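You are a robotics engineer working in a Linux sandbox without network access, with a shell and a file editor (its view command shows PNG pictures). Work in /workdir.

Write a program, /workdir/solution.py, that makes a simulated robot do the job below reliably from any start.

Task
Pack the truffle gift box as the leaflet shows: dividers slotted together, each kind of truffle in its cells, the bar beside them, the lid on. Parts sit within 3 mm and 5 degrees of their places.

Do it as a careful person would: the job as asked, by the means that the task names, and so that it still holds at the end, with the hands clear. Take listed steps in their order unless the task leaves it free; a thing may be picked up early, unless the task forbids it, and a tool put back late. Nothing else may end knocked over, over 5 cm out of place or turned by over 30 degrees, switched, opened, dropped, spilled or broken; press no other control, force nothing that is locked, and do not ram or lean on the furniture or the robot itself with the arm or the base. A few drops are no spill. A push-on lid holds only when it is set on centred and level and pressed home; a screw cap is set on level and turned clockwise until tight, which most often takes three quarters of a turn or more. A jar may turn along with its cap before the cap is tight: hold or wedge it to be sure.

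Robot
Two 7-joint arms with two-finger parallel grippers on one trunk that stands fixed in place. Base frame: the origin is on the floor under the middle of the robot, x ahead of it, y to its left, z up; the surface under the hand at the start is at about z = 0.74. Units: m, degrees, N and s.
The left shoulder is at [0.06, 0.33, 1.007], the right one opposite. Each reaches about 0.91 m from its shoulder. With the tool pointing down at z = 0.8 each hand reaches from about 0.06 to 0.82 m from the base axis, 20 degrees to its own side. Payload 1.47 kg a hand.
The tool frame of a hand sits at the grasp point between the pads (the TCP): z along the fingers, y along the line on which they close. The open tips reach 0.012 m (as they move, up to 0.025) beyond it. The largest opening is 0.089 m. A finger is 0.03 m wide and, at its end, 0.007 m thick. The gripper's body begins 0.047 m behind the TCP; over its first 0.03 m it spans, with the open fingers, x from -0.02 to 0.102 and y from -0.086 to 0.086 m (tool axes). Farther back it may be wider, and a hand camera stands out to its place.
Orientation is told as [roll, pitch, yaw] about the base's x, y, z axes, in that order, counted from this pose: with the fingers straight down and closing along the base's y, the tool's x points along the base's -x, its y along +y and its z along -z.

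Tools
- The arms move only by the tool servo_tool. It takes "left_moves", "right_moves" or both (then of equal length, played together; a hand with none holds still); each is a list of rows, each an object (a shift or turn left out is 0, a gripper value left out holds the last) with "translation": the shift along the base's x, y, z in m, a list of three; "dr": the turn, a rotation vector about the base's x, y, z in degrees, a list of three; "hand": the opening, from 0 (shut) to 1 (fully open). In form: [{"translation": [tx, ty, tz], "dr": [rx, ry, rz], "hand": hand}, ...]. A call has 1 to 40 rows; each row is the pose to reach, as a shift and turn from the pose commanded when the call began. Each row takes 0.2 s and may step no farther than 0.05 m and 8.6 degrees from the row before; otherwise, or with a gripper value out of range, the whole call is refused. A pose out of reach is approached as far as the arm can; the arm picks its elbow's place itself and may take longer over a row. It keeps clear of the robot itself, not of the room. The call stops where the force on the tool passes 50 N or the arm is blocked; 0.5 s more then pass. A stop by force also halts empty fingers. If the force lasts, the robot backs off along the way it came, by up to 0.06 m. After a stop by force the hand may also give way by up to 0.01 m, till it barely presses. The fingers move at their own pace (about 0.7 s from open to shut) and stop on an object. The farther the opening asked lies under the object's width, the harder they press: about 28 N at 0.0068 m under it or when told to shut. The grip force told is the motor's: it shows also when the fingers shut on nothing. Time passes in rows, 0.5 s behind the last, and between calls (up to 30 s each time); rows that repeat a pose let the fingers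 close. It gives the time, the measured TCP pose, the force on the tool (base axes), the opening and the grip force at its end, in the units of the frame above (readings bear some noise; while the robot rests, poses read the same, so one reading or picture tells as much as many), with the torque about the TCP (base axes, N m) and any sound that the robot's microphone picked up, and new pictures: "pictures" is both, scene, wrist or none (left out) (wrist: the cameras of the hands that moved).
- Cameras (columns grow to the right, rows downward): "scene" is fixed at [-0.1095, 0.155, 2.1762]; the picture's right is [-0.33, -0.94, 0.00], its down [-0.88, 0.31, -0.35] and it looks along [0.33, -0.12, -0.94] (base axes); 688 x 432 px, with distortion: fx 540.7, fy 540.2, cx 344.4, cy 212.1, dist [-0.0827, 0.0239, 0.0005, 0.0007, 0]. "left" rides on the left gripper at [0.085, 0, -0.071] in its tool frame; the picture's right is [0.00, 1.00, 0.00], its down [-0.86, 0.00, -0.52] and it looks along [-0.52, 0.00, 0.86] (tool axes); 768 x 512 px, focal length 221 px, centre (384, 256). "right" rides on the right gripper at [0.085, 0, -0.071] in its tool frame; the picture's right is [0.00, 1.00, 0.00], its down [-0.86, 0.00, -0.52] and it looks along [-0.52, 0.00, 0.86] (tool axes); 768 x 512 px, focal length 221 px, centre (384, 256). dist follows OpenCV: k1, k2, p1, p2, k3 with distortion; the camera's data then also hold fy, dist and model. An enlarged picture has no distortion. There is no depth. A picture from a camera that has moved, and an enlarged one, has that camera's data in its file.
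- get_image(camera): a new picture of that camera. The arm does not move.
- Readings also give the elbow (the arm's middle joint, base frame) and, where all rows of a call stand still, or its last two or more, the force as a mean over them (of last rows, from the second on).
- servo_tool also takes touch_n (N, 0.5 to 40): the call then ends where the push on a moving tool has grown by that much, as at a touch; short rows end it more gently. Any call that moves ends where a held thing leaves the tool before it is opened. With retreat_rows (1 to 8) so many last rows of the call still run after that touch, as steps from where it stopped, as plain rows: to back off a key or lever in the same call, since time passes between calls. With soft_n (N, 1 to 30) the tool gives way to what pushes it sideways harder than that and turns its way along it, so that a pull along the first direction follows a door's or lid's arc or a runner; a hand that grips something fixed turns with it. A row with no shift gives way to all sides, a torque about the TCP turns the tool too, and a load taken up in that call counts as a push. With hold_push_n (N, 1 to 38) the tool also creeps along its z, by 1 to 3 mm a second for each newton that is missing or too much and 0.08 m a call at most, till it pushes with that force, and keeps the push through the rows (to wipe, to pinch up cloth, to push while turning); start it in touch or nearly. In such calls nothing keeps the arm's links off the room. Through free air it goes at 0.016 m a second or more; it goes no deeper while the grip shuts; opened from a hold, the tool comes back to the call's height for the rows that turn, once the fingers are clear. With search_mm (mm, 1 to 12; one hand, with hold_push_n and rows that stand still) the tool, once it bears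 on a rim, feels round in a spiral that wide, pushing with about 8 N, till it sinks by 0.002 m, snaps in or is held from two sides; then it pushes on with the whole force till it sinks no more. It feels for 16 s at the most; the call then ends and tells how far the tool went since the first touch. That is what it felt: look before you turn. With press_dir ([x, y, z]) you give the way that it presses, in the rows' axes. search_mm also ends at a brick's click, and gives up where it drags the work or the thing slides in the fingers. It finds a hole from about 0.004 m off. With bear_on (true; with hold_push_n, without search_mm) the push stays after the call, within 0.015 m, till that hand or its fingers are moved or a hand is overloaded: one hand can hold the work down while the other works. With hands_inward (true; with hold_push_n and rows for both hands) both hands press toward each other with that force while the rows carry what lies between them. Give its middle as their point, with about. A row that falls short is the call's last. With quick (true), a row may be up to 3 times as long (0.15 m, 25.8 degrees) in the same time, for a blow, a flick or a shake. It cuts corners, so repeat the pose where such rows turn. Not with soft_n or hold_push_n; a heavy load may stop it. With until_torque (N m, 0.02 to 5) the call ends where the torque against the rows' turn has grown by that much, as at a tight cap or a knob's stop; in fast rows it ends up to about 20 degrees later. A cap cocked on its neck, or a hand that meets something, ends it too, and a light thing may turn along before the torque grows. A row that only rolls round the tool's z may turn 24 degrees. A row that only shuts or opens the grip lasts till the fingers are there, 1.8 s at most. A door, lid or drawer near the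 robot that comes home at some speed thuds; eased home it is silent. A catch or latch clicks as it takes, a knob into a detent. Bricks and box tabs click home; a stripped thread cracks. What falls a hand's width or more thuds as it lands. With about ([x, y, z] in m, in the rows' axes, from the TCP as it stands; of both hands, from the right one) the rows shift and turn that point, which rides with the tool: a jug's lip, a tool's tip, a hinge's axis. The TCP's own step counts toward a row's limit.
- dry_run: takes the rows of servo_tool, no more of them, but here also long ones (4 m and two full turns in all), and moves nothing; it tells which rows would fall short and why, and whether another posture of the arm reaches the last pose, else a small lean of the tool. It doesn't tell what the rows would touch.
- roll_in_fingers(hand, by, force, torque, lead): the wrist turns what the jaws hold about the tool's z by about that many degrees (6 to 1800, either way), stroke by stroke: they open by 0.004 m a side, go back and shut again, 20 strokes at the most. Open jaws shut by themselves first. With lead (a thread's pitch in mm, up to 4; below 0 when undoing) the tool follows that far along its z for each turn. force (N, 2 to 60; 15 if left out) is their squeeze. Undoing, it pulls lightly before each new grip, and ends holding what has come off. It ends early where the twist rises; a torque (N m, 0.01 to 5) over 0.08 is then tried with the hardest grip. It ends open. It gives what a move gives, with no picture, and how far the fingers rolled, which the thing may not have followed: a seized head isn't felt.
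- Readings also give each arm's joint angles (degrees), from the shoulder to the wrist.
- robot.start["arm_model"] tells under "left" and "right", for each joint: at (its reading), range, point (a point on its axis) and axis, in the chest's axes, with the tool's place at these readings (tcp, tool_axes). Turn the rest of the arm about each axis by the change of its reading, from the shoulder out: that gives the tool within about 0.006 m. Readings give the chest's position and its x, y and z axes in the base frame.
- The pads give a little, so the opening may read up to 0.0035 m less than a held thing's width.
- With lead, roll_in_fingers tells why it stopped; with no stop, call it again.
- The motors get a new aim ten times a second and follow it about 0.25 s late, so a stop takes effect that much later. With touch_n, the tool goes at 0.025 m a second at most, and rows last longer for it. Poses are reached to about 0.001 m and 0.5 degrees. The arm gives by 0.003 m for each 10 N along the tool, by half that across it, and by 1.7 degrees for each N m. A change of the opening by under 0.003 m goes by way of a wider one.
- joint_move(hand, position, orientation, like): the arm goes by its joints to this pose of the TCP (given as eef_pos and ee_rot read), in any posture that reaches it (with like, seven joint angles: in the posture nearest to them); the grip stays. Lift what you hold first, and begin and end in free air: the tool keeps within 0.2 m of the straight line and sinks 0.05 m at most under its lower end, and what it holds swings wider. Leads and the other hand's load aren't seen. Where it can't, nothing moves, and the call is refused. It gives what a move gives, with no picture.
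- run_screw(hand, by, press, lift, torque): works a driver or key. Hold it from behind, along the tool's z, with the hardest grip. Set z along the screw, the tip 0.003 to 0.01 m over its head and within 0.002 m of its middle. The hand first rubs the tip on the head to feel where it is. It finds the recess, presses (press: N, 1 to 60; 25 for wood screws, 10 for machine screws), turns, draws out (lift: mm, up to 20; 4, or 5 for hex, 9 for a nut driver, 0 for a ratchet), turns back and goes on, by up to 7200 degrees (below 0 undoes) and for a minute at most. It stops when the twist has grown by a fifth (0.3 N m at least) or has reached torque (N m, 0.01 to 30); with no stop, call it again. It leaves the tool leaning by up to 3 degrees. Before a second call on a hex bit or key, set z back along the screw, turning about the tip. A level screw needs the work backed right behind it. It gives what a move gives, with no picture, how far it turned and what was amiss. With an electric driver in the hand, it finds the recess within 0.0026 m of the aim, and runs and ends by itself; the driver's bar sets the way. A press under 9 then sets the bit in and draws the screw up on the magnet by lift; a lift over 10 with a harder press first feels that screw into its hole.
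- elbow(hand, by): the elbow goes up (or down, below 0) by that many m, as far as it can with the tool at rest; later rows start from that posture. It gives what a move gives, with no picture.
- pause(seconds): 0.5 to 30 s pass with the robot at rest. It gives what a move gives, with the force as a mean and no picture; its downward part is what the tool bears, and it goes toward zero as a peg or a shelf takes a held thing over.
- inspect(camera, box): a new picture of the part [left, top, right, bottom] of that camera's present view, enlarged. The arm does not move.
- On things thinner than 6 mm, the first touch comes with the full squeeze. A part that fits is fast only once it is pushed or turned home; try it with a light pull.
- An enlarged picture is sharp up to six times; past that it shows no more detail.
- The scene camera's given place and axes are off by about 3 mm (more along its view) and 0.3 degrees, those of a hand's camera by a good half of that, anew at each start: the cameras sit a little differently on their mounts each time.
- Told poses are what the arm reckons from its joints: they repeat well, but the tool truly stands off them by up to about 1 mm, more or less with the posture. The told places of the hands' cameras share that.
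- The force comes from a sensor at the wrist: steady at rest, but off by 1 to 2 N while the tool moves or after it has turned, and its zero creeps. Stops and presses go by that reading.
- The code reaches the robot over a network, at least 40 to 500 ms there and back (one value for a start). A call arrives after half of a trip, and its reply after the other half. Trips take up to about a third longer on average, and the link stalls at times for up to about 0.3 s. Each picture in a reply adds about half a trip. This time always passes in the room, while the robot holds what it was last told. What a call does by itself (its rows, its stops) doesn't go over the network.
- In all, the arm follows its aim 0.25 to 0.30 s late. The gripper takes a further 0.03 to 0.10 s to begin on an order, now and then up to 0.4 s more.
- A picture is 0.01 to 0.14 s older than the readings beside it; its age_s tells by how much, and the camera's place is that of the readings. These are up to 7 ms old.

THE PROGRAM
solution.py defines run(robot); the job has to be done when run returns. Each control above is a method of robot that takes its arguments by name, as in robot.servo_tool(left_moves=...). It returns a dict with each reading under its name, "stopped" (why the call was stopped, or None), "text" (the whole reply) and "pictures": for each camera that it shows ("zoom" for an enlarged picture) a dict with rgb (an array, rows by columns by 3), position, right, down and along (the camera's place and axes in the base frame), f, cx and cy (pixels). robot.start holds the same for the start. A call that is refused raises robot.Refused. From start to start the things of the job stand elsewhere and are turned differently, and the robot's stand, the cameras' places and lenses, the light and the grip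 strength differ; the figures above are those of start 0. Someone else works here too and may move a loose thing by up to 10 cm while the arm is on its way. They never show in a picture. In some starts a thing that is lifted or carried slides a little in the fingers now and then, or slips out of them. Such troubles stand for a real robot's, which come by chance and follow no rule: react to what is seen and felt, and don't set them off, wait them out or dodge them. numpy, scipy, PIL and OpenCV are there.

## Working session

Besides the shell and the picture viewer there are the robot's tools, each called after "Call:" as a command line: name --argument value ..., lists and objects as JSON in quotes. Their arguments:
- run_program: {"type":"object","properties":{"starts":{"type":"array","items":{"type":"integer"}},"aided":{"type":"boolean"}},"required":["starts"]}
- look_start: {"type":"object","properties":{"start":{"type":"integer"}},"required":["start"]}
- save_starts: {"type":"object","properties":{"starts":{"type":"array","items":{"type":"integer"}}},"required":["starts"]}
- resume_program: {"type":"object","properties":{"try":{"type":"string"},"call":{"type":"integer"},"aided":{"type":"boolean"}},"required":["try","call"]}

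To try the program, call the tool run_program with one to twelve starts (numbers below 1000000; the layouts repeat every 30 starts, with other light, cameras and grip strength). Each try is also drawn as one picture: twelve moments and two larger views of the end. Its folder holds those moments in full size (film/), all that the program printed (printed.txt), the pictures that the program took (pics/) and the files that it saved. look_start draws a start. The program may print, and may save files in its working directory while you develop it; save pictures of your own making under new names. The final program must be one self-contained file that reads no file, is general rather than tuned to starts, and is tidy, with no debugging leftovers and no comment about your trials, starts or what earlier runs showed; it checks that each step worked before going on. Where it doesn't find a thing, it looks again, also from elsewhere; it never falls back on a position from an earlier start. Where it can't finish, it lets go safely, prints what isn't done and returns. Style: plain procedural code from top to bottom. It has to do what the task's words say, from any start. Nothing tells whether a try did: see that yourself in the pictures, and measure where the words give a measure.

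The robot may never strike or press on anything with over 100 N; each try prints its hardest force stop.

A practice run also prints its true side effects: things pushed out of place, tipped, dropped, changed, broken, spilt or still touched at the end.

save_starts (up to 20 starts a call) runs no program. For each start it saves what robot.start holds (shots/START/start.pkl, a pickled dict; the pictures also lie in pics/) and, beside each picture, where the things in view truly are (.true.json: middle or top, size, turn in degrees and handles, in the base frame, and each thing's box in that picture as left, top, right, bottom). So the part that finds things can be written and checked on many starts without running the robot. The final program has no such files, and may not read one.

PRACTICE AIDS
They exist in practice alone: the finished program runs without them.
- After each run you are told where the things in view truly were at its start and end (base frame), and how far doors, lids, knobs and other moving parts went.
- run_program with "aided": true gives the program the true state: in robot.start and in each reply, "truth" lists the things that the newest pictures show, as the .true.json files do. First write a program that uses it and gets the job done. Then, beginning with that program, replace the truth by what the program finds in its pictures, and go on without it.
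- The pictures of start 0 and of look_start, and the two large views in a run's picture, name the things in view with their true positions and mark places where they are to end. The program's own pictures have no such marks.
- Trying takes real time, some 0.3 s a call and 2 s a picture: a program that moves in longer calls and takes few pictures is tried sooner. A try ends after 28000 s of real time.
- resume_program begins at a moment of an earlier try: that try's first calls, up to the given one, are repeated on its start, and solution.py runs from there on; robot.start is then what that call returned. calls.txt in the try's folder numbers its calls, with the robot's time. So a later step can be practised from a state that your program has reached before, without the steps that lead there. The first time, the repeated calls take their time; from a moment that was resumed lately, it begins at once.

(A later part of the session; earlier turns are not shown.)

```bash
cd /workdir && wc -l parts/*.py && cat parts/47_mending.py parts/52_dividers.py
```

```text
   92 parts/10_base.py
  141 parts/15_parts.py
  137 parts/20_motion.py
  123 parts/25_routes.py
  149 parts/30_vision.py
  105 parts/32_edges.py
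  101 parts/34_truffles.py
   81 parts/36_fallen.py
  114 parts/40_looking.py
  176 parts/45_handling.py
  157 parts/47_mending.py
   79 parts/50_job.py
   63 parts/52_dividers.py
  300 parts/54_truffles.py
  143 parts/56_bar_lid.py
   34 parts/60_run.py
 1995 total


# ---------------------------------------------------------------- cuboids: dividers and bar

def thickness_of(item, side=0):
    """What lies between the fingers when they come from above (side 0) or from one of the other long sides."""
    return item.blocks[0][5] if side % 2 else 2 * item.blocks[0][3]


def is_flat(item, side):
    return thickness_of(item, side + 1) < item.depth


def feel_of(item, side):
    """How far the fingers go on past a grip on a flat side, unless they touch what the thing lies on."""
    return 0.005 if is_flat(item, side) else 0


def side_grip(item, side, along, yaw, roll=0, pitch=0):
    """A grip on a long side, with the hand rolled about the thing's length and pitched along it."""
    depth = 0.0008 if is_flat(item, side) else item.depth
    lower_edge = thickness_of(item, side) / 2 * np.sin(np.radians(abs(roll))) * (thickness_of(item, side) > 0.01)
    face = shift(z=item.blocks[0][5] / 2) @ turn('x', 90 * side) @ shift(along, 0, thickness_of(item, side + 1) / 2)
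    leaning = shift(z=-depth / 2) @ turn('x', roll) @ turn('y', pitch)
    return face @ leaning @ tool_at((0, 0, tip_depth(0.01) - depth / 2 - lower_edge), yaw)


def top_grips(hand, item, rolls=range(-36, 37, 2), pitches=(0,)):
    """The grips, with their costs, by which this hand can set the thing into the box."""
    return [(60 * abs(roll) + 150 * abs(pitch) + 15000 * abs(along), side_grip(item, 0, along, yaw, roll, pitch))
            for (along, yaw), pitch in itertools.product(item.holds, pitches)
            if seat_for(hand, item.seats, side_grip(item, 0, along, yaw, 0, pitch)) is not None for roll in rolls]


def passing_grips(hand, item, side, rolls=(0,)):
    """Any grips on this side; cheaper where they leave the other hand room for a grip on the top."""
    wanted = np.array([grip[0, 3] for _, grip in top_grips(OTHER[hand], item, [0])])
    end = item.blocks[0][1]
    return [(1500 + 60 * abs(roll) + 3000 * abs(along) + 1500 * (abs(wanted - along) < 0.048).all()
             + 1500 * (abs(along) > end - 0.005), side_grip(item, side, along, yaw, roll))
            for along, yaw, roll in itertools.product(np.linspace(-end - 0.002, end + 0.002, 17), (0, 180), rolls)]


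def hold_square(hand, item):
    """Takes hold of a cuboid, which the pads have centred and turned square, unless it is a card caught askew."""
    grip = inv(tool(hand)) @ item.frame
    normal = max((sign * grip[:3, k] for k in (1, 2) for sign in (-1, 1)), key=lambda axis: axis[1])
    askew = np.arccos(min(1, normal[1]))
    caught = is_flat(item, 1) and width(hand) > 0.01 and askew > np.radians(10)
    squaring = Rotation.from_rotvec(unit(np.cross(normal, [0, 1, 0])) * askew * (not caught)).as_matrix()
    grip = shift(z=0.02) @ pose(squaring) @ shift(z=-0.02) @ grip
    item.frame = tool(hand) @ shift(y=-apply(grip, corners_of(item.blocks))[:, 1].mean()) @ grip
    take_hold(hand, item)


def meetings(giver, item, grips, opening):
    """Poses in the air where the other hand can take the held thing by one of these grips, best first."""
    taker, held, options = OTHER[giver], inv(item.grip), []
    outlines = {giver: outline_of(giver), taker: outline_of(taker, opening)}
    fingers = [thing('fingers', held, gripper_blocks(width(giver) + FINGER_ROOM))]
    things = [other for other in state.things if other is not item]
    for cost, grip in grips:
        if abs(held[:3, 2] @ grip[:3, 2]) > 0.5 or clearance(grip, outlines[taker], fingers, -1) < 0.008:
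            continue
        holds = {giver: held, taker: grip}
        leftward, up = unit(holds['right'][:3, 2] - holds['left'][:3, 2]), -unit(held[:3, 2] + grip[:3, 2])
        for back, yaw in itertools.product((0.03, 0.09), range(-45, 46, 15)):
            place = shift(state.box.frame[0, 3] - back, np.clip(state.box.frame[1, 3], -0.1, 0.1), TABLE + 0.12)
            frame = place @ turn('z', yaw) @ pose([np.cross(leftward, up), leftward, up])
            tools = {hand: frame @ holds[hand] for hand in HANDS}
            if all(within_reach(h, tools[h]) and clearance(tools[h], outlines[h], things) > 0.02 for h in HANDS):
                twisted = sum(max(0, abs(wrist_angle(hand, tools[hand]) - 180) - 120) for hand in HANDS)
                options.append((cost + 4 * abs(yaw) + 10 * twisted + 500 * back, frame, grip))
    return sorted(options, key=lambda option: option[0])


def hand_over(giver, item, side, grips):
    """Passes the held thing to the other hand, by one of these grips on this side; True if that hand has it."""
    taker, thickness = OTHER[giver], thickness_of(item, side)
    for _, frame, grip in meetings(giver, item, grips, thickness + FINGER_ROOM)[:6]:
        park(taker)
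        if not (travel(giver, frame @ inv(item.grip))
                and travel(taker, backed(frame @ grip, 0.05), thickness + FINGER_ROOM, then=[frame @ grip])):
            continue
        views = [snap(hand, extent_of(item, 0.01)) for hand in (taker, giver)]
        if fit(views, item, SPREAD * [3, 2, 2, 10, 2, 2], reach=0.006) > 0.4:
            take_hold(giver, item)
        state.held[giver] = None
        if grasp(taker, tool(giver) @ item.grip @ grip, thickness, feel_of(item, side)):
            hold_square(taker, item)
            set_fingers(giver, width(giver) + FINGER_ROOM)
            move(giver, backed(state.aim[giver], 0.07))
            return True
        state.held[giver] = item
    return False


# ---------------------------------------------------------------- picking up what has fallen

def find_fallen(hand, item):
    """Seeks a thing round where it was lost, then on the whole table, and measures it; returns the hand for it."""
    forget(item)
    around = np.append(item.frame[:2, 3], TABLE) + CUBE * [0.17, 0.17, 0]
    for aside, enough in ((None, 0.5), (0, 0.4), (-0.06, 0.3)):
        park(OTHER[hand])
        views = [look_from(hand, around, side) for side in WIDE_SIDES] if aside is None else survey(aside)
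        if fit_colour(views, item) > 0.25:
            hand = call_hand(item.frame[:3, 3], hand)
            across = unit(np.cross(UP, item.frame[:3, 0]))
            views = [look_from(hand, extent_of(item, 0.015), 0.19 * UP + step * across) for step in (0, -0.11, 0.11)]
            if (fit_colour(views, item) > 0.6 and fit_lit(views, item, SPREAD * [3, 3, 3, 8, 4, 4], 0.006) > enough
                    and extent_of(item)[:, 2].min() > TABLE - 0.006):
                state.things.append(item)
                if item.name != 'lid':
                    turn_right_way(views, item)
                return hand
    raise Stuck(f'a fallen {item.name} is nowhere to be seen')


def pick_cuboid(hand, item):
    """Picks up a cuboid however it lies, and passes it on till it is held by its top; returns that hand, or None."""
    upper = sorted(range(4), key=lambda side: (item.frame @ side_grip(item, side, 0, 0))[2, 2])[:2]
    for room, side in itertools.product((FINGER_ROOM, 0.005), upper):
        final = top_grips(hand, item) if side == 0 else []
        grips = final + passing_grips(hand, item, side, range(-42, 43, 6))
        grip = approach(hand, item, grips, thickness_of(item, side) + room)
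        if grip is not None:
            break
    if grip is None or not grasp(hand, item.frame @ grip, thickness_of(item, side), feel_of(item, side)):
        return None
    hold_square(hand, item)
    move(hand, raised(state.aim[hand], 0.035), step=0.008)
    if any(grip is other for _, other in final):
        return hand
    for _ in range(4):
        if hand_over(hand, item, 0, top_grips(OTHER[hand], item, [0])):
            return OTHER[hand]
        if not any(hand_over(hand, item, side, passing_grips(OTHER[hand], item, side)) for side in range(4)):
            break
        hand = OTHER[hand]
    raise Stuck(f'a fallen {item.name} cannot be turned upright')


def put_in(hand, item, pick_up, pick_again, insert):
    """Picks a part up and sets it in, anew from wherever it falls or sits wrong; True if it went in at once."""
    for attempt in range(8):
        try:
            if attempt:
                hand = find_fallen(hand, item)
                if item is state.bar and over_box(item.frame[:3, 3]) and bar_is_home(hand, item):
                    return False
            holder = pick_again(hand, item) if attempt else pick_up(hand, item)
            if holder and insert(holder, item):
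                return attempt == 0
        except Dropped:
            print(f'The {item.name} slipped out of the fingers.')
    raise Stuck(f'the {item.name} cannot be brought to its place')


# ---------------------------------------------------------------- dividers

# Where a divider is tried in turn, along and across its seat.
NUDGES = 0.001 * np.array([(0, 0), (0, 0), (0.8, 0), (-0.8, 0), (0, 1.2), (0, -1.2), (1.6, 0), (-1.6, 0),
                           (0.8, 1.2), (-0.8, -1.2), (0.8, -1.2), (-0.8, 1.2), (0, 2.4), (0, -2.4)])


def make_divider(index):
    """A short divider fits either way round; a long one is held between two crossings, with its near end in view."""
    if index < 4:
        blocks, holds = SHORT, [(0, 0), (0, 180)]
        seats = [shift(SHORT_PLACES[index], 0, FLOOR) @ turn('z', yaw) for yaw in (90, -90)]
        notches = [(x, 0, DIVIDER_HEIGHT - z) for x in LONG_PLACES for z in (0.001, 0.003, 0.005)]
    else:
        blocks, holds = LONG, [(-0.0265, 0), (0.0195, 180)]
        seats = [shift(LONG_MIDDLE, LONG_PLACES[index - 4], FLOOR)]
        notches = [(x - LONG_MIDDLE, 0, z) for x in SHORT_PLACES for z in (0.002, 0.004, 0.006)]
    return thing('divider', state.rack.frame @ rack_slot(index), blocks,
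                 index=index, colour=GOLD, depth=0.01, holds=holds, seats=seats, signs=np.array(notches))


def pick_divider(hand, divider):
    """Draws a divider out of the rack; returns the hand, or None."""
    rack, slot, rest = state.rack, rack_slot(divider.index), range(divider.index + 1, 6)
    outline = outline_of(hand, thickness_of(divider) + FINGER_ROOM)
    beside = [thing('rack', inv(slot), RACK + racked(rest))]
    grips = [(cost, slot @ grip) for cost, grip in top_grips(hand, divider) if clearance(grip, outline, beside, -1) > 0]
    rack.blocks, rack.marks = RACK + racked([divider.index, *rest]), rack_marks([divider.index, *rest])
    held = pick(hand, rack, grips, thickness_of(divider))
    rack.blocks, rack.marks, divider.frame = RACK + racked(rest), rack_marks(rest), rack.frame @ slot
    if not held:
        return None
    state.things.append(divider)
    hold_square(hand, divider)
    move(hand, backed(state.aim[hand], 0.03), step=0.006)
    return hand


def insert_divider(hand, divider):
    """Feels the divider into its guides and presses it down; True if it is seen to be home."""
    for tries, nudge in enumerate(NUDGES):
        for height in (0.06, 0.036) if tries else (0.036,):
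            hover = shift(-0.016 * np.sign(divider.grip[0, 0]), 0.014, height)
            seat = line_up(hand, divider, hover, SPREAD * [3, 0.4, 2, 0.7, 3, 0.4])
        goal = state.box.frame @ seat @ shift(*nudge) @ inv(divider.grip)
        play(hand, path(hand, state.aim[hand], raised(goal, 0.03), 0.006) + [raised(goal, 0.026)] * 2)
        if lower(hand, goal, 3) < 0.0203 and lower(hand, raised(goal, -0.004), 8) < 0.006:
            let_go(hand, thickness_of(divider) + FINGER_ROOM)
            move(hand, raised(goal, 0.04))
            return joins_box(box_views(hand, extent_of(state.box)), divider, seat, SPREAD * [0.3, 1, 2, 2, 3, 1])
        move(hand, raised(goal, 0.036), step=0.006)
    raise Stuck('a divider does not go in')


def fit_dividers(indices):
    for index in indices:
        if state.watching != 'right':
            park('right')
            locate(state.rack, 'left')
            watch_box('right')
        put_in('left', make_divider(index), pick_divider, pick_cuboid, insert_divider)
```

```bash
cd /workdir && sed -n 50,165p runs/049_start124/notes.txt | cut -c1-220
```

```text
  98  161.6     set_fingers -> 0.0141 F [ 0.   0.  -0.3] w 0.0141 0.1
 101  163.1   fit box [27, 28] 0.89 (-0.0 0.1 0.1 | 0.0 -0.0 -0.0)
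 101  163.1   fit divider [27, 28] 0.87 (-0.0 0.5 0.2 | 1.5 0.3 -0.1)
 101  163.1     is_home -> True
 101  163.1 > put_in left divider <function pick_divid <function traced.<lo <function traced.<lo j [-7, 22, 48, 124, -24, 44, 61]
 103  170.2     approach -> (0.0 -16.5 39.8 | 0.0 180.0 0.0)
 104  170.2   fit rack [29] 0.96 (-0.1 0.2 -0.1 | 0.0 0.0 0.1)
 106  173.9     lower -> -0.0001 F [0.1 0.  0.2] w 0.0141 0.1
 107  175.4     set_fingers -> 0.0027 F [0.1 0.  0.3] w 0.0027 19.8
 107  175.4     grasp -> True
 108  177.3 > insert_divider left divider
 110  177.3 !!   STOP stopped in row 8 (left hand): the held thing left the tool; 
 111  181.1     set_fingers -> 0.0108 F [ 0.  -0.1  0.1] w 0.0108 0.2
 111  181.1 !! DROPPED divider (593.5 333.0 797.5 | -0.1 -0.4 -97.4)
 111  181.1 !! > find_fallen left divider j [-26, 16, 32, 113, -11, 53, 94]
 119  198.1   colour divider [30, 31] 1.81 (608.6 369.1 741.5 | -61.9 -70.8 78.6)
 128  208.2   colour divider [32, 33, 34] 2.76 (605.7 365.8 755.3 | 90.8 -78.0 -52.1)
 128  208.2   fit divider [32, 33, 34] 1.00 (-1.1 1.3 -0.0 | 4.3 0.1 0.3)
 128  208.2   right way None (605.1 366.8 756.5 | 93.9 -80.9 -49.4)
 128  208.2 > pick_cuboid left divider
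 130  213.6     approach -> (0.0 21.3 3.4 | 72.0 -0.0 0.0)
 132  214.9   STOP stopped in row 8 (left hand): the force on the tool changed 
 132  217.2     lower -> -0.0011 F [-0.3  0.3  0.7] w 0.0309 0.1
 133  218.7 !!   SHORT left (0.4 -3.6 -7.1 | 0.4 -0.1 0.0) ["left joints allow a turn about the tool's z of: [130.0, -300.0]"]
 133  218.7     set_fingers -> 0.0081 F [-1.5  0.  10.8] w 0.0081 23.3
 134  221.0     set_fingers -> 0.0309 F [0.  0.  0.2] w 0.0309 0.1
 135  222.3 !!   SHORT left (-0.3 3.9 7.3 | -0.3 0.1 0.0) ["left joints allow a turn about the tool's z of: [130.0, -300.0]"]
 135  222.3     grasp -> False
 135  222.3 !! > find_fallen left divider j [-20, 21, 17, 124, -13, 28, -75]
 141  227.7   colour divider [35, 36] 1.65 (686.7 410.8 764.8 | 118.3 131.2 -4.7)
 150  237.9   colour divider [37, 38, 39] 2.32 (719.8 411.0 764.8 | -136.2 117.7 -0.4)
 150  237.9   fit divider [37, 38, 39] 0.56 (-2.1 3.4 -3.4 | 2.9 1.4 1.5)
 150  237.9   right way None (716.2 412.5 768.2 | -133.6 118.6 -4.9)
 150  237.9 > pick_cuboid left divider
 150  237.9     approach -> None
 150  237.9     approach -> None
 150  237.9     approach -> None
 150  237.9     approach -> None
 150  237.9 !! > find_fallen left divider j [-53, 15, 39, 115, -12, 54, -105]
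 156  255.9   colour divider [40, 41] 1.47 (737.3 405.9 741.8 | 50.6 -44.5 -73.0)
 165  265.8   colour divider [42, 43, 44] 2.46 (720.5 410.1 765.0 | -117.2 -135.0 2.4)
 165  265.8   fit divider [42, 43, 44] 0.39 (1.6 3.2 4.1 | -0.3 5.5 -4.6)
 165  265.8 > survey 0
 182  288.3   colour divider [45, 46, 47, 48, 49] 1.89 (727.6 369.3 762.2 | 118.5 134.3 -3.6)
 193  305.3   colour divider [50, 51, 52] 2.49 (721.0 400.1 765.5 | -117.6 -136.1 -0.2)
 193  305.3   fit divider [50, 51, 52] 0.59 (0.3 -3.1 -2.9 | -0.3 -2.9 2.1)
 193  305.3   right way None (717.9 399.9 768.3 | 118.7 132.2 -2.4)
 193  305.3 > pick_cuboid left divider
 193  305.3     approach -> None
 193  305.3     approach -> None
 193  305.3     approach -> None
 193  305.3     approach -> None
 193  305.3 !! > find_fallen left divider j [7, 20, -7, 104, 14, 44, 142]
 199  320.0   colour divider [53, 54] 1.52 (721.6 410.3 762.3 | 116.5 133.7 3.0)
 208  329.4   colour divider [55, 56, 57] 2.35 (720.3 411.9 764.9 | -116.6 -135.0 2.4)
 208  329.4   fit divider [55, 56, 57] 0.54 (1.2 -1.1 -0.7 | -2.2 -0.2 0.0)
 208  329.4   right way None (719.1 412.9 765.6 | -117.7 -136.2 0.0)
 208  329.4 > pick_cuboid left divider
 208  329.4     approach -> None
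 208  329.4     approach -> None
 208  329.4     approach -> None
 208  329.4     approach -> None
 208  329.4 !! > find_fallen left divider j [9, 9, -26, 117, 5, 55, -109]
 214  339.4   colour divider [58, 59] 1.55 (720.6 408.6 764.2 | 116.7 134.5 3.2)
 223  348.7   colour divider [60, 61, 62] 2.35 (721.7 402.2 764.7 | -116.9 -135.0 2.9)
 223  348.7   fit divider [60, 61, 62] 0.27 (-3.7 3.5 3.6 | -0.2 4.8 -4.7)
 223  348.7 > survey 0
 240  371.2   colour divider [63, 64, 65, 66, 67] 1.91 (729.1 365.8 741.2 | -0.7 1.0 98.1)
 251  389.9   colour divider [68, 69, 70] 2.47 (720.4 406.3 745.8 | -0.1 -0.2 98.6)
 251  389.9   fit divider [68, 69, 70] 0.60 (5.3 2.4 3.5 | -3.2 2.1 -1.7)
 251  389.9   right way None (716.0 411.7 769.3 | 116.9 131.9 1.9)
 251  389.9 > pick_cuboid left divider
 251  389.9     approach -> None
 251  389.9     approach -> None
 251  389.9     approach -> None
 251  389.9     approach -> None
 251  389.9 !! > find_fallen left divider j [29, 24, -32, 103, 27, 47, 134]
 257  404.8   colour divider [71, 72] 1.53 (720.1 410.2 764.4 | 116.0 132.9 4.2)
 263  418.7     take_posture -> True [-23. -24.  -0. 115.  -0.  89.  66.]
 269  426.6   colour divider [73, 74, 75] 2.30 (722.4 395.9 765.2 | -117.6 -135.2 2.6)
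 269  426.6   fit divider [73, 74, 75] 0.37 (-1.1 -1.3 -0.5 | -1.6 0.6 -0.4)
 269  426.6 > survey 0
 286  449.2   colour divider [76, 77, 78, 79, 80] 1.90 (729.2 365.0 741.0 | -1.5 0.5 97.9)
 297  467.9   colour divider [81, 82, 83] 2.43 (721.3 400.3 765.3 | -117.5 -136.2 -0.4)
 297  467.9   fit divider [81, 82, 83] 0.48 (-1.2 -3.1 -0.7 | -1.1 0.3 1.7)
 297  467.9   right way None (718.4 398.7 766.1 | 119.3 134.3 1.9)
 297  467.9 > pick_cuboid left divider
 297  467.9     approach -> None
 297  467.9     approach -> None
 297  467.9     approach -> None
 297  467.9     approach -> None
 297  467.9 !! > find_fallen left divider j [9, 21, -9, 103, 15, 44, 142]
 303  481.2   colour divider [84, 85] 1.53 (719.7 409.0 766.1 | -117.3 -136.4 -0.7)
 312  489.8   colour divider [86, 87, 88] 2.51 (721.1 404.8 764.6 | 135.9 -116.1 -3.5)
 312  489.8   fit divider [86, 87, 88] 0.46 (-6.8 -2.1 2.3 | 2.1 -3.6 -2.9)
 312  489.8 > survey 0
 329  518.1     take_posture -> True [ -14.  -27.   -1.  118.   -0.   90. -105.]
 332  522.0   colour divider [89, 90, 91, 92, 93] 1.93 (728.8 357.3 744.4 | -2.5 1.9 97.5)
 343  540.1   colour divider [94, 95, 96] 2.45 (723.4 384.4 765.9 | -136.0 117.4 -0.5)
 343  540.1   fit divider [94, 95, 96] 0.44 (-0.5 3.8 -1.2 | 11.7 -3.1 0.0)
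 343  540.1   right way None (719.5 384.3 767.1 | -127.6 110.1 -8.3)
 343  540.1 > pick_cuboid left divider
 343  540.1     approach -> None
 343  540.1     approach -> None
 343  540.1     approach -> None
 343  540.1     approach -> None
 343  540.1 > withdraw left j [14, 18, -22, 107, -7, 48, -122]
 345  550.9 > withdraw right j [-14, -27, -1, 118, 0, 90, -105]
```

View /workdir/runs/049_start124/film.png

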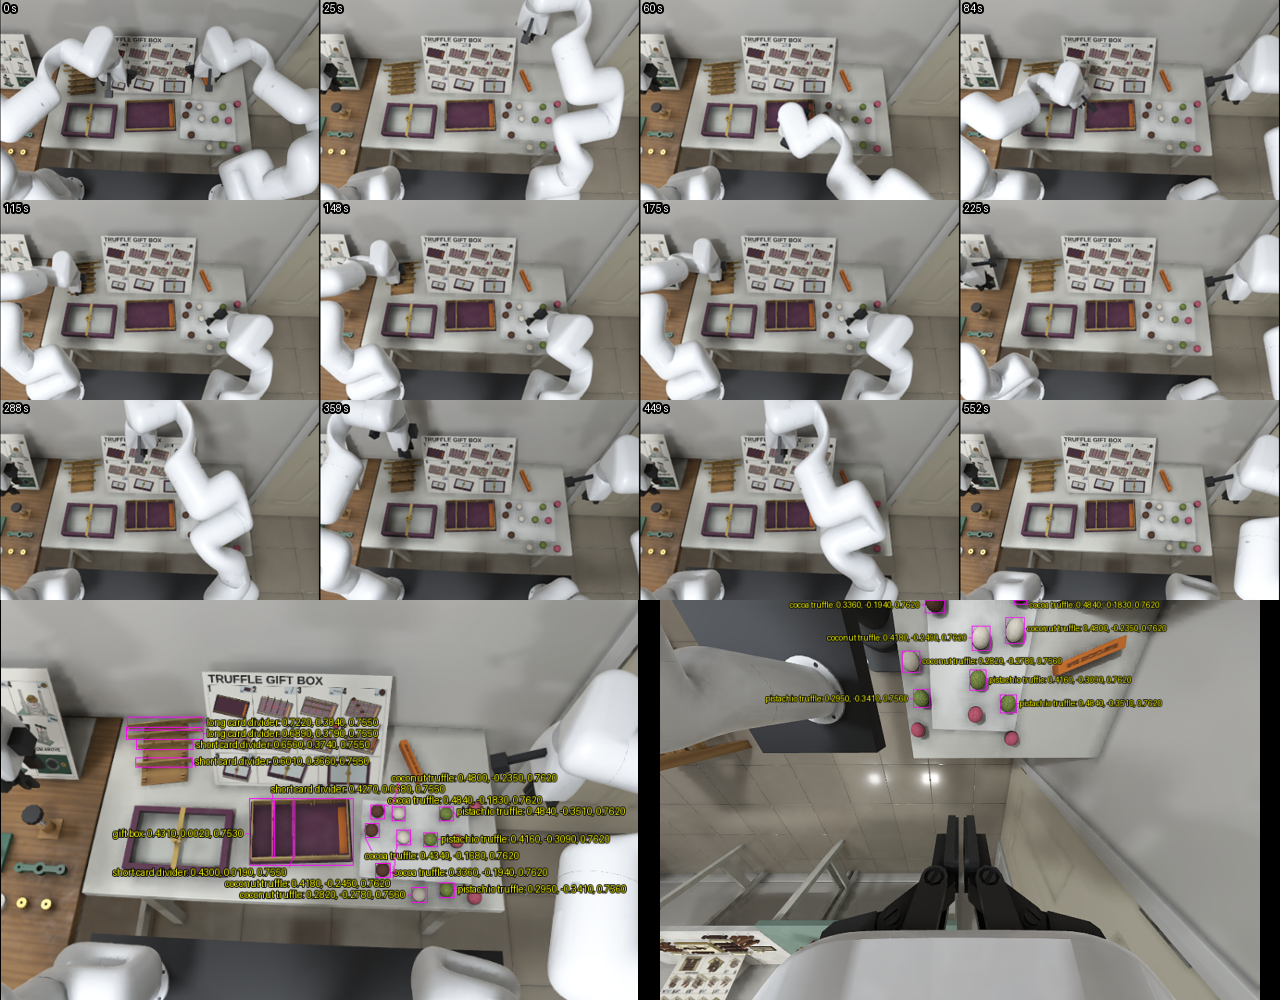

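```bash
cd /workdir && cat parts/10_base.py parts/15_parts.py parts/20_motion.py parts/45_handling.py
```

```text
"""Packs the truffle gift box: short dividers, long dividers, truffles kind by kind, the bar, the lid.

Each part is modelled as a set of coloured cuboids. It is found roughly by its colours in the hand cameras' pictures,
and measured by fitting the model's edges to them. The same model keeps the hands clear of things. Every part is looked
at once it has been set down; one that has been moved, has fallen or sits wrong is sought and handled again.
Lengths are in metres and angles in degrees, unless said otherwise; a frame is a 4 x 4 pose.
"""
import itertools
from types import SimpleNamespace

import cv2
import numpy as np
from scipy.spatial.transform import Rotation

inv = np.linalg.inv
norm = np.linalg.norm
state = SimpleNamespace()


class Stuck(Exception):
    """The job cannot go on."""


class Dropped(Exception):
    """A held thing has left the fingers, somewhere on the way from where it was taken."""


# ---------------------------------------------------------------- poses

DOWN = np.diag([-1.0, 1.0, -1.0])
UP = np.array([0.0, 0.0, 1.0])


def pose(axes=np.eye(3), place=(0, 0, 0)):
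    result = np.eye(4)
    result[:3, :3] = axes
    result[:3, 3] = place
    return result


def shift(x=0.0, y=0.0, z=0.0):
    return pose(place=(x, y, z))


def turn(axis, degrees):
    return pose(Rotation.from_euler(axis, degrees, degrees=True).as_matrix())


def twist(step):
    return pose(Rotation.from_rotvec(step[3:]).as_matrix(), step[:3])


def apply(frame, points):
    return np.asarray(points) @ frame[:3, :3].T + frame[:3, 3]


def unit(vector):
    return vector / (norm(vector, axis=-1, keepdims=True) + 1e-12)


def wrap(degrees, period=360):
    return (degrees + period / 2) % period - period / 2


def heading(vector):
    return np.degrees(np.arctan2(vector[1], vector[0]))


def tilt_of(axis):
    return np.degrees(np.arccos(np.clip(axis[..., 2], -1, 1)))


def lean_to(axis):
    """The shortest turn that takes the vertical to this axis, as a rotation vector."""
    return unit(np.cross(UP, axis)) * np.radians(tilt_of(axis))[..., None]


def difference(a, b):
    """Distance in metres and angle in degrees between two poses."""
    angle = Rotation.from_matrix(a[:3, :3].T @ b[:3, :3]).magnitude()
    return norm(a[:3, 3] - b[:3, 3]), np.degrees(angle)


def between(a, b, part):
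    """The pose this part of the way from one pose to another."""
    relative = inv(a) @ b
    return a @ twist(part * np.append(relative[:3, 3], Rotation.from_matrix(relative[:3, :3]).as_rotvec()))


def tool_at(place, yaw, pitch=0.0):
    """A tool pose with the fingers down; a positive pitch raises the camera's side."""
    return shift(*place) @ turn('z', yaw) @ turn('y', pitch) @ pose(DOWN)


# ---------------------------------------------------------------- the parts

TABLE = 0.74
NEUTRAL, PURPLE, GOLD, ORANGE, CUP, COCOA, COCONUT, PISTACHIO, RASPBERRY, WOOD, PRINT, HIDDEN = range(12)
KINDS = {COCOA: 'cocoa', COCONUT: 'coconut', PISTACHIO: 'pistachio', RASPBERRY: 'raspberry'}

# Each colour as log(red/green), log(blue/green) and log brightness against white, then their spreads.
COLOURS = np.array([[0.00, 0.01, -0.30, 0.025, 0.026, 0.70],
                    [0.37, 0.28, -0.90, 0.090, 0.070, 0.50],
                    [0.19, -0.40, -0.70, 0.070, 0.090, 0.50],
                    [0.55, -0.66, -0.55, 0.090, 0.170, 0.50],
                    [0.19, -0.07, -1.50, 0.065, 0.050, 0.35],
                    [0.33, -0.16, -1.10, 0.040, 0.045, 0.35],
                    [0.03, -0.04, -0.20, 0.016, 0.019, 0.45],
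                    [-0.14, -0.60, -0.70, 0.060, 0.130, 0.45],
                    [0.68, 0.22, -0.65, 0.090, 0.070, 0.45],
                    [0.23, -0.34, -0.75, 0.030, 0.060, 0.40],
                    [0.00, 0.01, -0.30, 0.025, 0.026, 0.70]], np.float32)
GOLD_HUE = 28
SHADE = np.float32([0.04, -0.075, 0])  # how white things warm as their log brightness falls by one

# The box's frame lies on the table under its middle, with x toward the orange strip.
FLOOR = 0.005
DIVIDER_HEIGHT = 0.020
SHORT_PLACES = [-0.0665, -0.0175, 0.0315, 0.0805]
LONG_PLACES = [0.0245, -0.0245]
LONG_MIDDLE = -0.0125
BAR_PLACE = 0.1025
COLUMNS = [-0.091, -0.042, 0.007, 0.056]
ROWS = [0.049, 0.0, -0.049]
PATTERN = [[COCOA, COCONUT, PISTACHIO, RASPBERRY],
           [RASPBERRY, COCOA, COCONUT, PISTACHIO],
           [PISTACHIO, RASPBERRY, COCOA, COCONUT]]

# A truffle's frame lies in the middle of its ball, with z from the cup to the top.
BALL = 0.016
CUP_RIM = (0.0167, -0.0035)
CUP_FOOT = (0.013, -0.017)


def block(x, y, z, colour):
    """A cuboid; x and y are ranges in millimetres, or half widths about zero."""
    ranges = [r if isinstance(r, tuple) else (-r, r) for r in (x, y, z)]
    return [end / 1000 for r in ranges for end in sorted(r)] + [colour]


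def ring(inner, outer, z, colour, corners=True):
    """Four cuboids round a rectangle."""
    span = outer if corners else inner
    return ([block(span[0], (s * inner[1], s * outer[1]), z, colour) for s in (-1, 1)]
            + [block((s * inner[0], s * outer[0]), span[1], z, colour) for s in (-1, 1)])


BOX = ([block(122.75, 80.9, (0.5, 5), PURPLE), block((93, 112), 60, (4, 5.2), ORANGE)]
       + ring((114, 72), (117, 75), (5, 25.4), GOLD, corners=False)
       + ring((114, 72), (115.2, 73.2), (25.4, 27), GOLD, corners=False)
       + [block((1000 * x - 7, 1000 * x + 7), (66 * s, 72 * s), (5, 24), HIDDEN)
          for x in SHORT_PLACES for s in (-1, 1)])
LID_TOP = ring((105.9, 65.9), (121.2, 79.25), (37, 38.5), PURPLE)
LID = (ring((118.2, 76.25), (121.2, 79.25), (0, 37), PURPLE) + LID_TOP
       + [block(6, 79.6, (38.3, 38.8), GOLD), block(18, 18, (38.5, 57), HIDDEN)]
       + [block(7, (79 * s, 80 * s), (0, 38), HIDDEN) for s in (-1, 1)])
SHORT = [block(71, 1.5, (0, 20), GOLD)]
LONG = [block(100.5, 1.5, (0, 20), GOLD)]
BAR = [block(60, 9.5, (0, 27), ORANGE)]
RACK_PITCH = 0.033
RACK = [block(60, 95, (0, 5), WOOD)] + [block((45 * s, 55 * s), (y - 6, y + 6), (5, 15), WOOD)
                                        for s in (-1, 1) for y in 1000 * RACK_PITCH * np.arange(-2.5, 3)]
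LEAFLET = [block((0, 150), 212, (0, 303), PRINT)]
LEAFLET_LEAN = 30
WALL = [block((0, 200), 1500, (0, 1000), HIDDEN)]
WALL_BEHIND_LEAFLET = 0.203
TABLE_DEPTH, TABLE_WIDTH = 0.49, 0.98
EDGE_ROOM = 0.085
TRUFFLE = [block(16.5, 16.5, (-17, 15), HIDDEN)]


def thing(name, frame, blocks, **more):
    return SimpleNamespace(name=name, frame=frame, blocks=list(blocks), **more)


def named(name):
    return [item for item in state.things if item.name == name]


def forget(item):
    state.things = [other for other in state.things if other is not item]


def on_table(points, aside=0.02):
    """Whether these points lie over the table, or no farther than this beyond its ends."""
    behind, across = np.moveaxis(points[..., :2] - named('wall')[0].frame[:2, 3], -1, 0)
    return (behind > -TABLE_DEPTH) & (behind < 0.01) & (abs(across) < TABLE_WIDTH / 2 + aside)


def short_of_room(place):
    """How much farther from the table's front edge a thing at this place had better be carried."""
    return max(0, named('wall')[0].frame[0, 3] - TABLE_DEPTH + EDGE_ROOM - place[0])


def corners_of(blocks):
    return np.array([corner for b in blocks for corner in itertools.product(b[0:2], b[2:4], b[4:6])])


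def moved_blocks(frame, blocks):
    """The cuboids of a part that sits squarely at this frame in another."""
    result = []
    for b in blocks:
        corners = apply(frame, corners_of([b]))
        middle, half = corners.mean(0), np.round(abs(frame[:3, :3])) @ np.subtract(b[1:6:2], b[0:6:2]) / 2
        result.append(list(np.column_stack([middle - half, middle + half]).ravel()) + [b[6]])
    return result


def rack_slot(index):
    return shift(0, (index - 2.5) * RACK_PITCH, FLOOR)


def racked(indices):
    return [b for i in indices for b in moved_blocks(rack_slot(i), SHORT if i < 4 else LONG)]


def tip_depth(opening):
    """How far the finger tips reach beyond the tool's point."""
    return 0.0249 - 2.5 * (opening - 0.017) ** 2


def gripper_blocks(opening):
    """The gripper, its camera and its fingers, in the tool's frame."""
    tip, half = 1000 * tip_depth(opening), 500 * opening
    blocks = [block((-24, 30), 52, (-100, -47), HIDDEN), block(45, 50, (-280, -100), HIDDEN),
              block((-56, -30), 18, (-121, -79), HIDDEN), block((71, 108), 17, (-98, -62), HIDDEN),
              block((30, 80), 8, (-125, -85), HIDDEN)]
    for s in (-1, 1):
        blocks += [block(16, (s * half, s * (half + 6.6)), (tip - 9, tip), HIDDEN),
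                   block(16, (s * half, s * (half + 13.5)), (tip - 42, tip - 9), HIDDEN),
                   block(14, (s * half, s * (half + 28)), (-47, tip - 42), HIDDEN),
                   block(8, (s * half, s * (53 + 0.76 * half)), (-62, tip - 58), HIDDEN)]
    return blocks


# ---------------------------------------------------------------- moving the arms

HANDS = ('left', 'right')
OTHER = {'left': 'right', 'right': 'left'}
SHOULDER = {'left': np.array([0.06, 0.33, 1.007]), 'right': np.array([0.06, -0.33, 1.007])}
FULL_OPENING = 0.0888
FINGER_ROOM = 0.011


def reading(hand, name):
    return np.array(state.reply[f'{hand}_{name}'])


def width(hand):
    return float(reading(hand, 'width'))


def tool(hand):
    axes = Rotation.from_euler('xyz', reading(hand, 'ee_rot'), degrees=True).as_matrix()
    return pose(axes @ DOWN, reading(hand, 'eef_pos'))


def gripper(hand):
    return thing('hand', tool(hand), gripper_blocks(width(hand)))


def bearing(hand, place):
    return heading(place - SHOULDER[hand])


def yaw_and_lean(frame):
    lean = lean_to(-frame[:3, 2])
    upright = Rotation.from_rotvec(-lean).as_matrix() @ frame[:3, :3] @ DOWN
    return heading(upright[:, 0]), lean


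def wrist_angle(hand, frame):
    """The tool's yaw counted from one stop of the last joint; the other stop is near 360."""
    return (yaw_and_lean(frame)[0] - bearing(hand, frame[:3, 3])) % 360


def within_reach(hand, frame):
    along = frame[:3, 2]
    arm = frame[:3, 3] - 0.247 * along - SHOULDER[hand]
    stretch = np.hypot(arm @ along, norm(np.cross(arm, along)) - 0.076)
    return 0.12 < stretch < 0.64 and frame[0, 3] > 0.22 and 25 < wrist_angle(hand, frame) < 335


def effort(hand, start, goal):
    """How much turning, in degrees, the way between two tool poses takes."""
    leaning = np.degrees(norm(yaw_and_lean(goal)[1] - yaw_and_lean(start)[1]))
    return abs(wrist_angle(hand, goal) - wrist_angle(hand, start)) + leaning


def path(hand, start, goal, step):
    """Poses along the straight line, turning the way that keeps the last joint off its stops."""
    lean0, lean1 = yaw_and_lean(start)[1], yaw_and_lean(goal)[1]
    wrist0, wrist1 = wrist_angle(hand, start), wrist_angle(hand, goal)
    swing = wrap(bearing(hand, goal[:3, 3]) - bearing(hand, start[:3, 3]))
    turning = np.hypot(wrist1 - wrist0 + swing, np.degrees(norm(lean1 - lean0)))
    count = int(max(norm(goal[:3, 3] - start[:3, 3]) / step, turning / 7.5)) + 1
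    poses = []
    for part in np.arange(1, count + 1) / count:
        axes = Rotation.from_rotvec(lean0 + part * (lean1 - lean0)).as_matrix()
        yaw = yaw_and_lean(start)[0] + part * (wrist1 - wrist0 + swing)
        poses.append(pose(axes, start[:3, 3] + part * (goal[:3, 3] - start[:3, 3])) @ tool_at((0, 0, 0), yaw))
    return poses


def rows_for(hand, poses):
    start, rows, last = state.aim[hand], [], np.zeros(3)
    for p in poses:
        turned = Rotation.from_matrix(p[:3, :3] @ start[:3, :3].T).as_rotvec(degrees=True)
        last = min(turned, turned - 360 * unit(turned), key=lambda option: norm(option - last))
        rows.append({'translation': (p[:3, 3] - start[:3, 3]).tolist(), 'dr': last.tolist()})
    return rows


def servo(hand, poses, opening=None, **options):
    """Plays the poses; True if the last was reached.

    Rows count from the pose last commanded, which shifts at each stop; the measured poses keep track of it.
    """
    rows = rows_for(hand, poses)
    if opening is not None:
        for row in rows:
            row['hand'] = float(np.clip(opening / FULL_OPENING, 0, 1))
    state.reply = state.robot.servo_tool(**{hand + '_moves': rows}, **options)
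    distance, angle = difference(tool(hand), poses[-1])
    on_course = distance < 0.004 and angle < 2.5 and not state.reply['stopped']
    trust = 0.35 if norm(rows[-1]['translation']) > 0.005 else 0
    state.aim[hand] = between(poses[-1], tool(hand), trust if on_course else 1)
    for holder, held in state.held.items():
        if held:
            held.frame = tool(holder) @ held.grip
            if reading(holder, 'grip_force') < 1.5 or width(holder) < 0.001:
                state.held[holder] = None
                held.frame[:3, 3] = (held.frame[:3, 3] + held.taken_at) / 2
                set_fingers(holder, width(holder) + FINGER_ROOM)
                raise Dropped(held)
    return on_course


def play(hand, poses, opening=None, **options):
    poses = poses + poses[-1:]
    return all(servo(hand, poses[first:first + 36], opening, **options) for first in range(0, len(poses), 36))


def move(hand, goal, step=0.015, **options):
    return play(hand, path(hand, state.aim[hand], goal, step), **options)


def set_fingers(hand, opening):
    servo(hand, [state.aim[hand]] * 2, opening)
    return width(hand)


def can_follow(hand, poses):
    rows = rows_for(hand, poses)[::-1][::1 + len(poses) // 30][::-1]
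    return 'every row is in reach' in state.robot.dry_run(**{hand + '_moves': rows})['text']


def take_posture(hand, goal):
    """Goes to a pose in free air with the elbow up, in the plane of the arm; False if the joints find no way."""
    joint = wrist_angle(hand, goal) - 180
    swing = bearing(hand, goal[:3, 3])
    like = [-swing, -15, 0, 110, 0, 80, joint] if hand == 'left' else [swing, -15, 0, 110, 0, 80, -joint]
    angles = Rotation.from_matrix(goal[:3, :3] @ DOWN).as_euler('xyz', degrees=True)
    try:
        state.reply = state.robot.joint_move(hand=hand, position=goal[:3, 3].tolist(),
                                             orientation=angles.tolist(), like=[float(j) for j in like])
    except state.robot.Refused:
        return False
    state.aim[hand] = tool(hand)
    return True


# ---------------------------------------------------------------- picking and placing

def backed(frame, distance):
    return frame @ shift(z=-distance)


def raised(frame, height):
    return shift(z=height) @ frame


def lower(hand, goal, force, beyond=0.0):
    """Goes to the goal, or a little beyond, unless it touches first; returns how far it stayed short."""
    way = unit(goal[:3, 3] - state.aim[hand][:3, 3])
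    move(hand, shift(*beyond * way) @ goal, step=0.004, touch_n=force)
    return float((goal[:3, 3] - tool(hand)[:3, 3]) @ way)


def take_hold(hand, item):
    item.grip, item.taken_at = inv(tool(hand)) @ item.frame, item.frame[:3, 3].copy()
    state.held[hand] = item


def let_go(hand, opening):
    state.held[hand] = None
    set_fingers(hand, opening)


def approach(hand, base, grips, opening, height=0.035, floor=TABLE):
    """Brings the hand over the best of these (cost, tool pose on a thing) that is free; returns it, or None."""
    outline, things, options = outline_of(hand, opening), obstacles(hand, but=[base]), []
    ranked = [(cost + effort(hand, state.aim[hand], base.frame @ grip), grip) for cost, grip in grips
              if all(within_reach(hand, backed(base.frame @ grip, back)) for back in (0, height))]
    for cost, grip in sorted(ranked, key=lambda option: option[0]):
        if sum(total < cost for total, _ in options) >= 12:
            break
        gaps = (clearance(backed(base.frame @ grip, back), outline, things, floor) for back in (0, 0.012, height))
        gaps = list(itertools.takewhile(lambda gap: gap > 0.0005, gaps))
        if len(gaps) == 3:
            options.append((cost + 40000 * max(0, 0.005 - min(gaps)), grip))
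    for _, grip in sorted(options, key=lambda option: option[0])[:12]:
        if travel(hand, backed(base.frame @ grip, height), opening, then=[base.frame @ grip]):
            return grip
    return None


def grasp(hand, goal, thickness, beyond=0.0):
    """Goes in to a grip and shuts the fingers; True if they hold something about this thick, else it backs off."""
    opening = width(hand)
    move(hand, backed(goal, 0.02))
    if lower(hand, goal, 5, beyond) < 0.002 and 0.5 * thickness < set_fingers(hand, 0) < thickness + 0.003:
        return True
    set_fingers(hand, opening)
    move(hand, backed(goal, 0.035))
    return False


def still_there(hand, item):
    """A last look from over the grip; True if the thing has hardly moved."""
    before = item.frame
    if fit([snap(hand, extent_of(item, 0.01))], item, reach=0.004) < 0.55:
        item.frame = before
        locate(item, hand)
        return False
    distance, angle = difference(before, item.frame)
    return distance < 0.005 and angle < 3


def pick(hand, base, grips, thickness):
    """Shuts the fingers by one of these (cost, grip) on a thing that stands on the table; True if they hold."""
    for _ in range(4):
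        grip = approach(hand, base, grips, thickness + FINGER_ROOM)
        if grip is None:
            return False
        if still_there(hand, base):
            return grasp(hand, base.frame @ grip, thickness)
    return False


def seat_for(hand, seats, grip):
    """Of these seats in the box, the lowest that this grip can serve, with the least turning; or None."""
    outline, things, usable = outline_of(hand, 0.03), named('leaflet') + named('wall'), []
    for seat in seats:
        goal = state.box.frame @ seat @ grip
        if all(within_reach(hand, raised(goal, z)) for z in (0, 0.05)) and clearance(goal, outline, things, 0) > 0.005:
            usable.append((effort(hand, state.aim[hand], goal) + 200000 * seat[2, 3], seat))
    return min(usable, key=lambda option: option[0])[1] if usable else None


def clear_of_box(hand, seat, grip, opening):
    """The seat, raised until the fingers have room to open there."""
    outline = outline_of(hand, opening)
    return next(raised(seat, z) for z in np.arange(0, 0.2, 0.0005)
                if clearance(state.box.frame @ raised(seat, z) @ grip, outline, [state.box]) > 0.0013)


def watch_box(hand, farther=0):
    """Sets the idle hand's camera where it sees the box from the side, out of the working hand's way."""
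    if state.watching != hand or farther:
        offset = np.array([-0.16, (0.25 + farther) * np.sign(SHOULDER[hand][1]), 0.19])
        points = apply(state.box.frame, corners_of([block(123, 81, (0, 60), HIDDEN)]))
        room = thing('room', shift(*state.box.frame[:3, 3]), [block(185, 185 + 1000 * farther, (0, 400), HIDDEN)])
        look_from(hand, points, offset, 0.004, [room])
        state.watching = hand


def box_views(hand, points):
    """Pictures from the working and the watching hand, with the box measured in them; None if it has moved."""
    hands = [hand] + [state.watching] * (state.watching == OTHER[hand])
    views, before = [snap(h, points) for h in hands], state.box.frame
    if fit(views, state.box) > 0.5:
        return views
    state.box.frame = before
    look_again(state.box, hand)
    return None


def view_from_above(hand, points, height):
    """A picture from straight above these points of the box, with the box measured in it."""
    for _ in range(3):
        before = state.box.frame
        view = look_from(hand, apply(before, points), height * UP)
        if fit([view], state.box, reach=0.004) > 0.45:
            return view
        state.box.frame = before
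        locate(state.box, hand)
    raise Stuck('the box cannot be measured')


def measure_held(hand, item, views, spread):
    """Measures how the thing sits in the fingers, in which it may have slid; True if it shows in the views."""
    for reach, slid in ((0.008, 0), (0.008, 0.008), (0.016, 0), (0.008, 0.016)):
        item.frame = raised(tool(hand) @ item.grip, -slid)
        if fit(views, item, spread, reach) > 0.5:
            fit(views[:1], item, spread * [1, 1, 0, 0, 0, 1], reach=0.004)
            take_hold(hand, item)
            return True
    return False


def line_up(hand, item, hover, spread):
    """Carries the held thing to just over a seat in the box and measures both there; returns the seat."""
    for _ in range(6):
        for farther in (0, 0.06, 0.14):
            watch_box(OTHER[hand], farther)
            seat, grip = seat_for(hand, item.seats, inv(item.grip)), inv(item.grip)
            if seat is not None and travel(hand, state.box.frame @ seat @ hover @ grip,
                                           then=[raised(state.box.frame @ seat @ grip, z) for z in (0.03, 0)]):
                break
        else:
            raise Stuck(f'there is no way to the box with the {item.name}')
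        views = box_views(hand, np.vstack([extent_of(state.box), extent_of(item, 0.01)]))
        if views and measure_held(hand, item, views, spread):
            distance, angle = difference(item.frame, state.box.frame @ seat @ hover)
            if distance < 0.005 and angle < 2:
                return seat
    raise Stuck(f'the {item.name} cannot be lined up with the box')


def is_home(views, item, seat, spread):
    """Whether these pictures show the thing on its seat."""
    item.frame = state.box.frame @ seat
    if not views or fit_lit(views, item, spread) < 0.4:
        return False
    distance, angle = difference(item.frame, state.box.frame @ seat)
    return distance < 0.0025 and angle < 4


def joins_box(views, item, seat, spread):
    """Whether a thing that was let go in the box is home; if so, it counts as a part of the box from now on."""
    if not is_home(views, item, seat, spread):
        return False
    forget(item)
    state.box.blocks += moved_blocks(seat, item.blocks)
    return True
```

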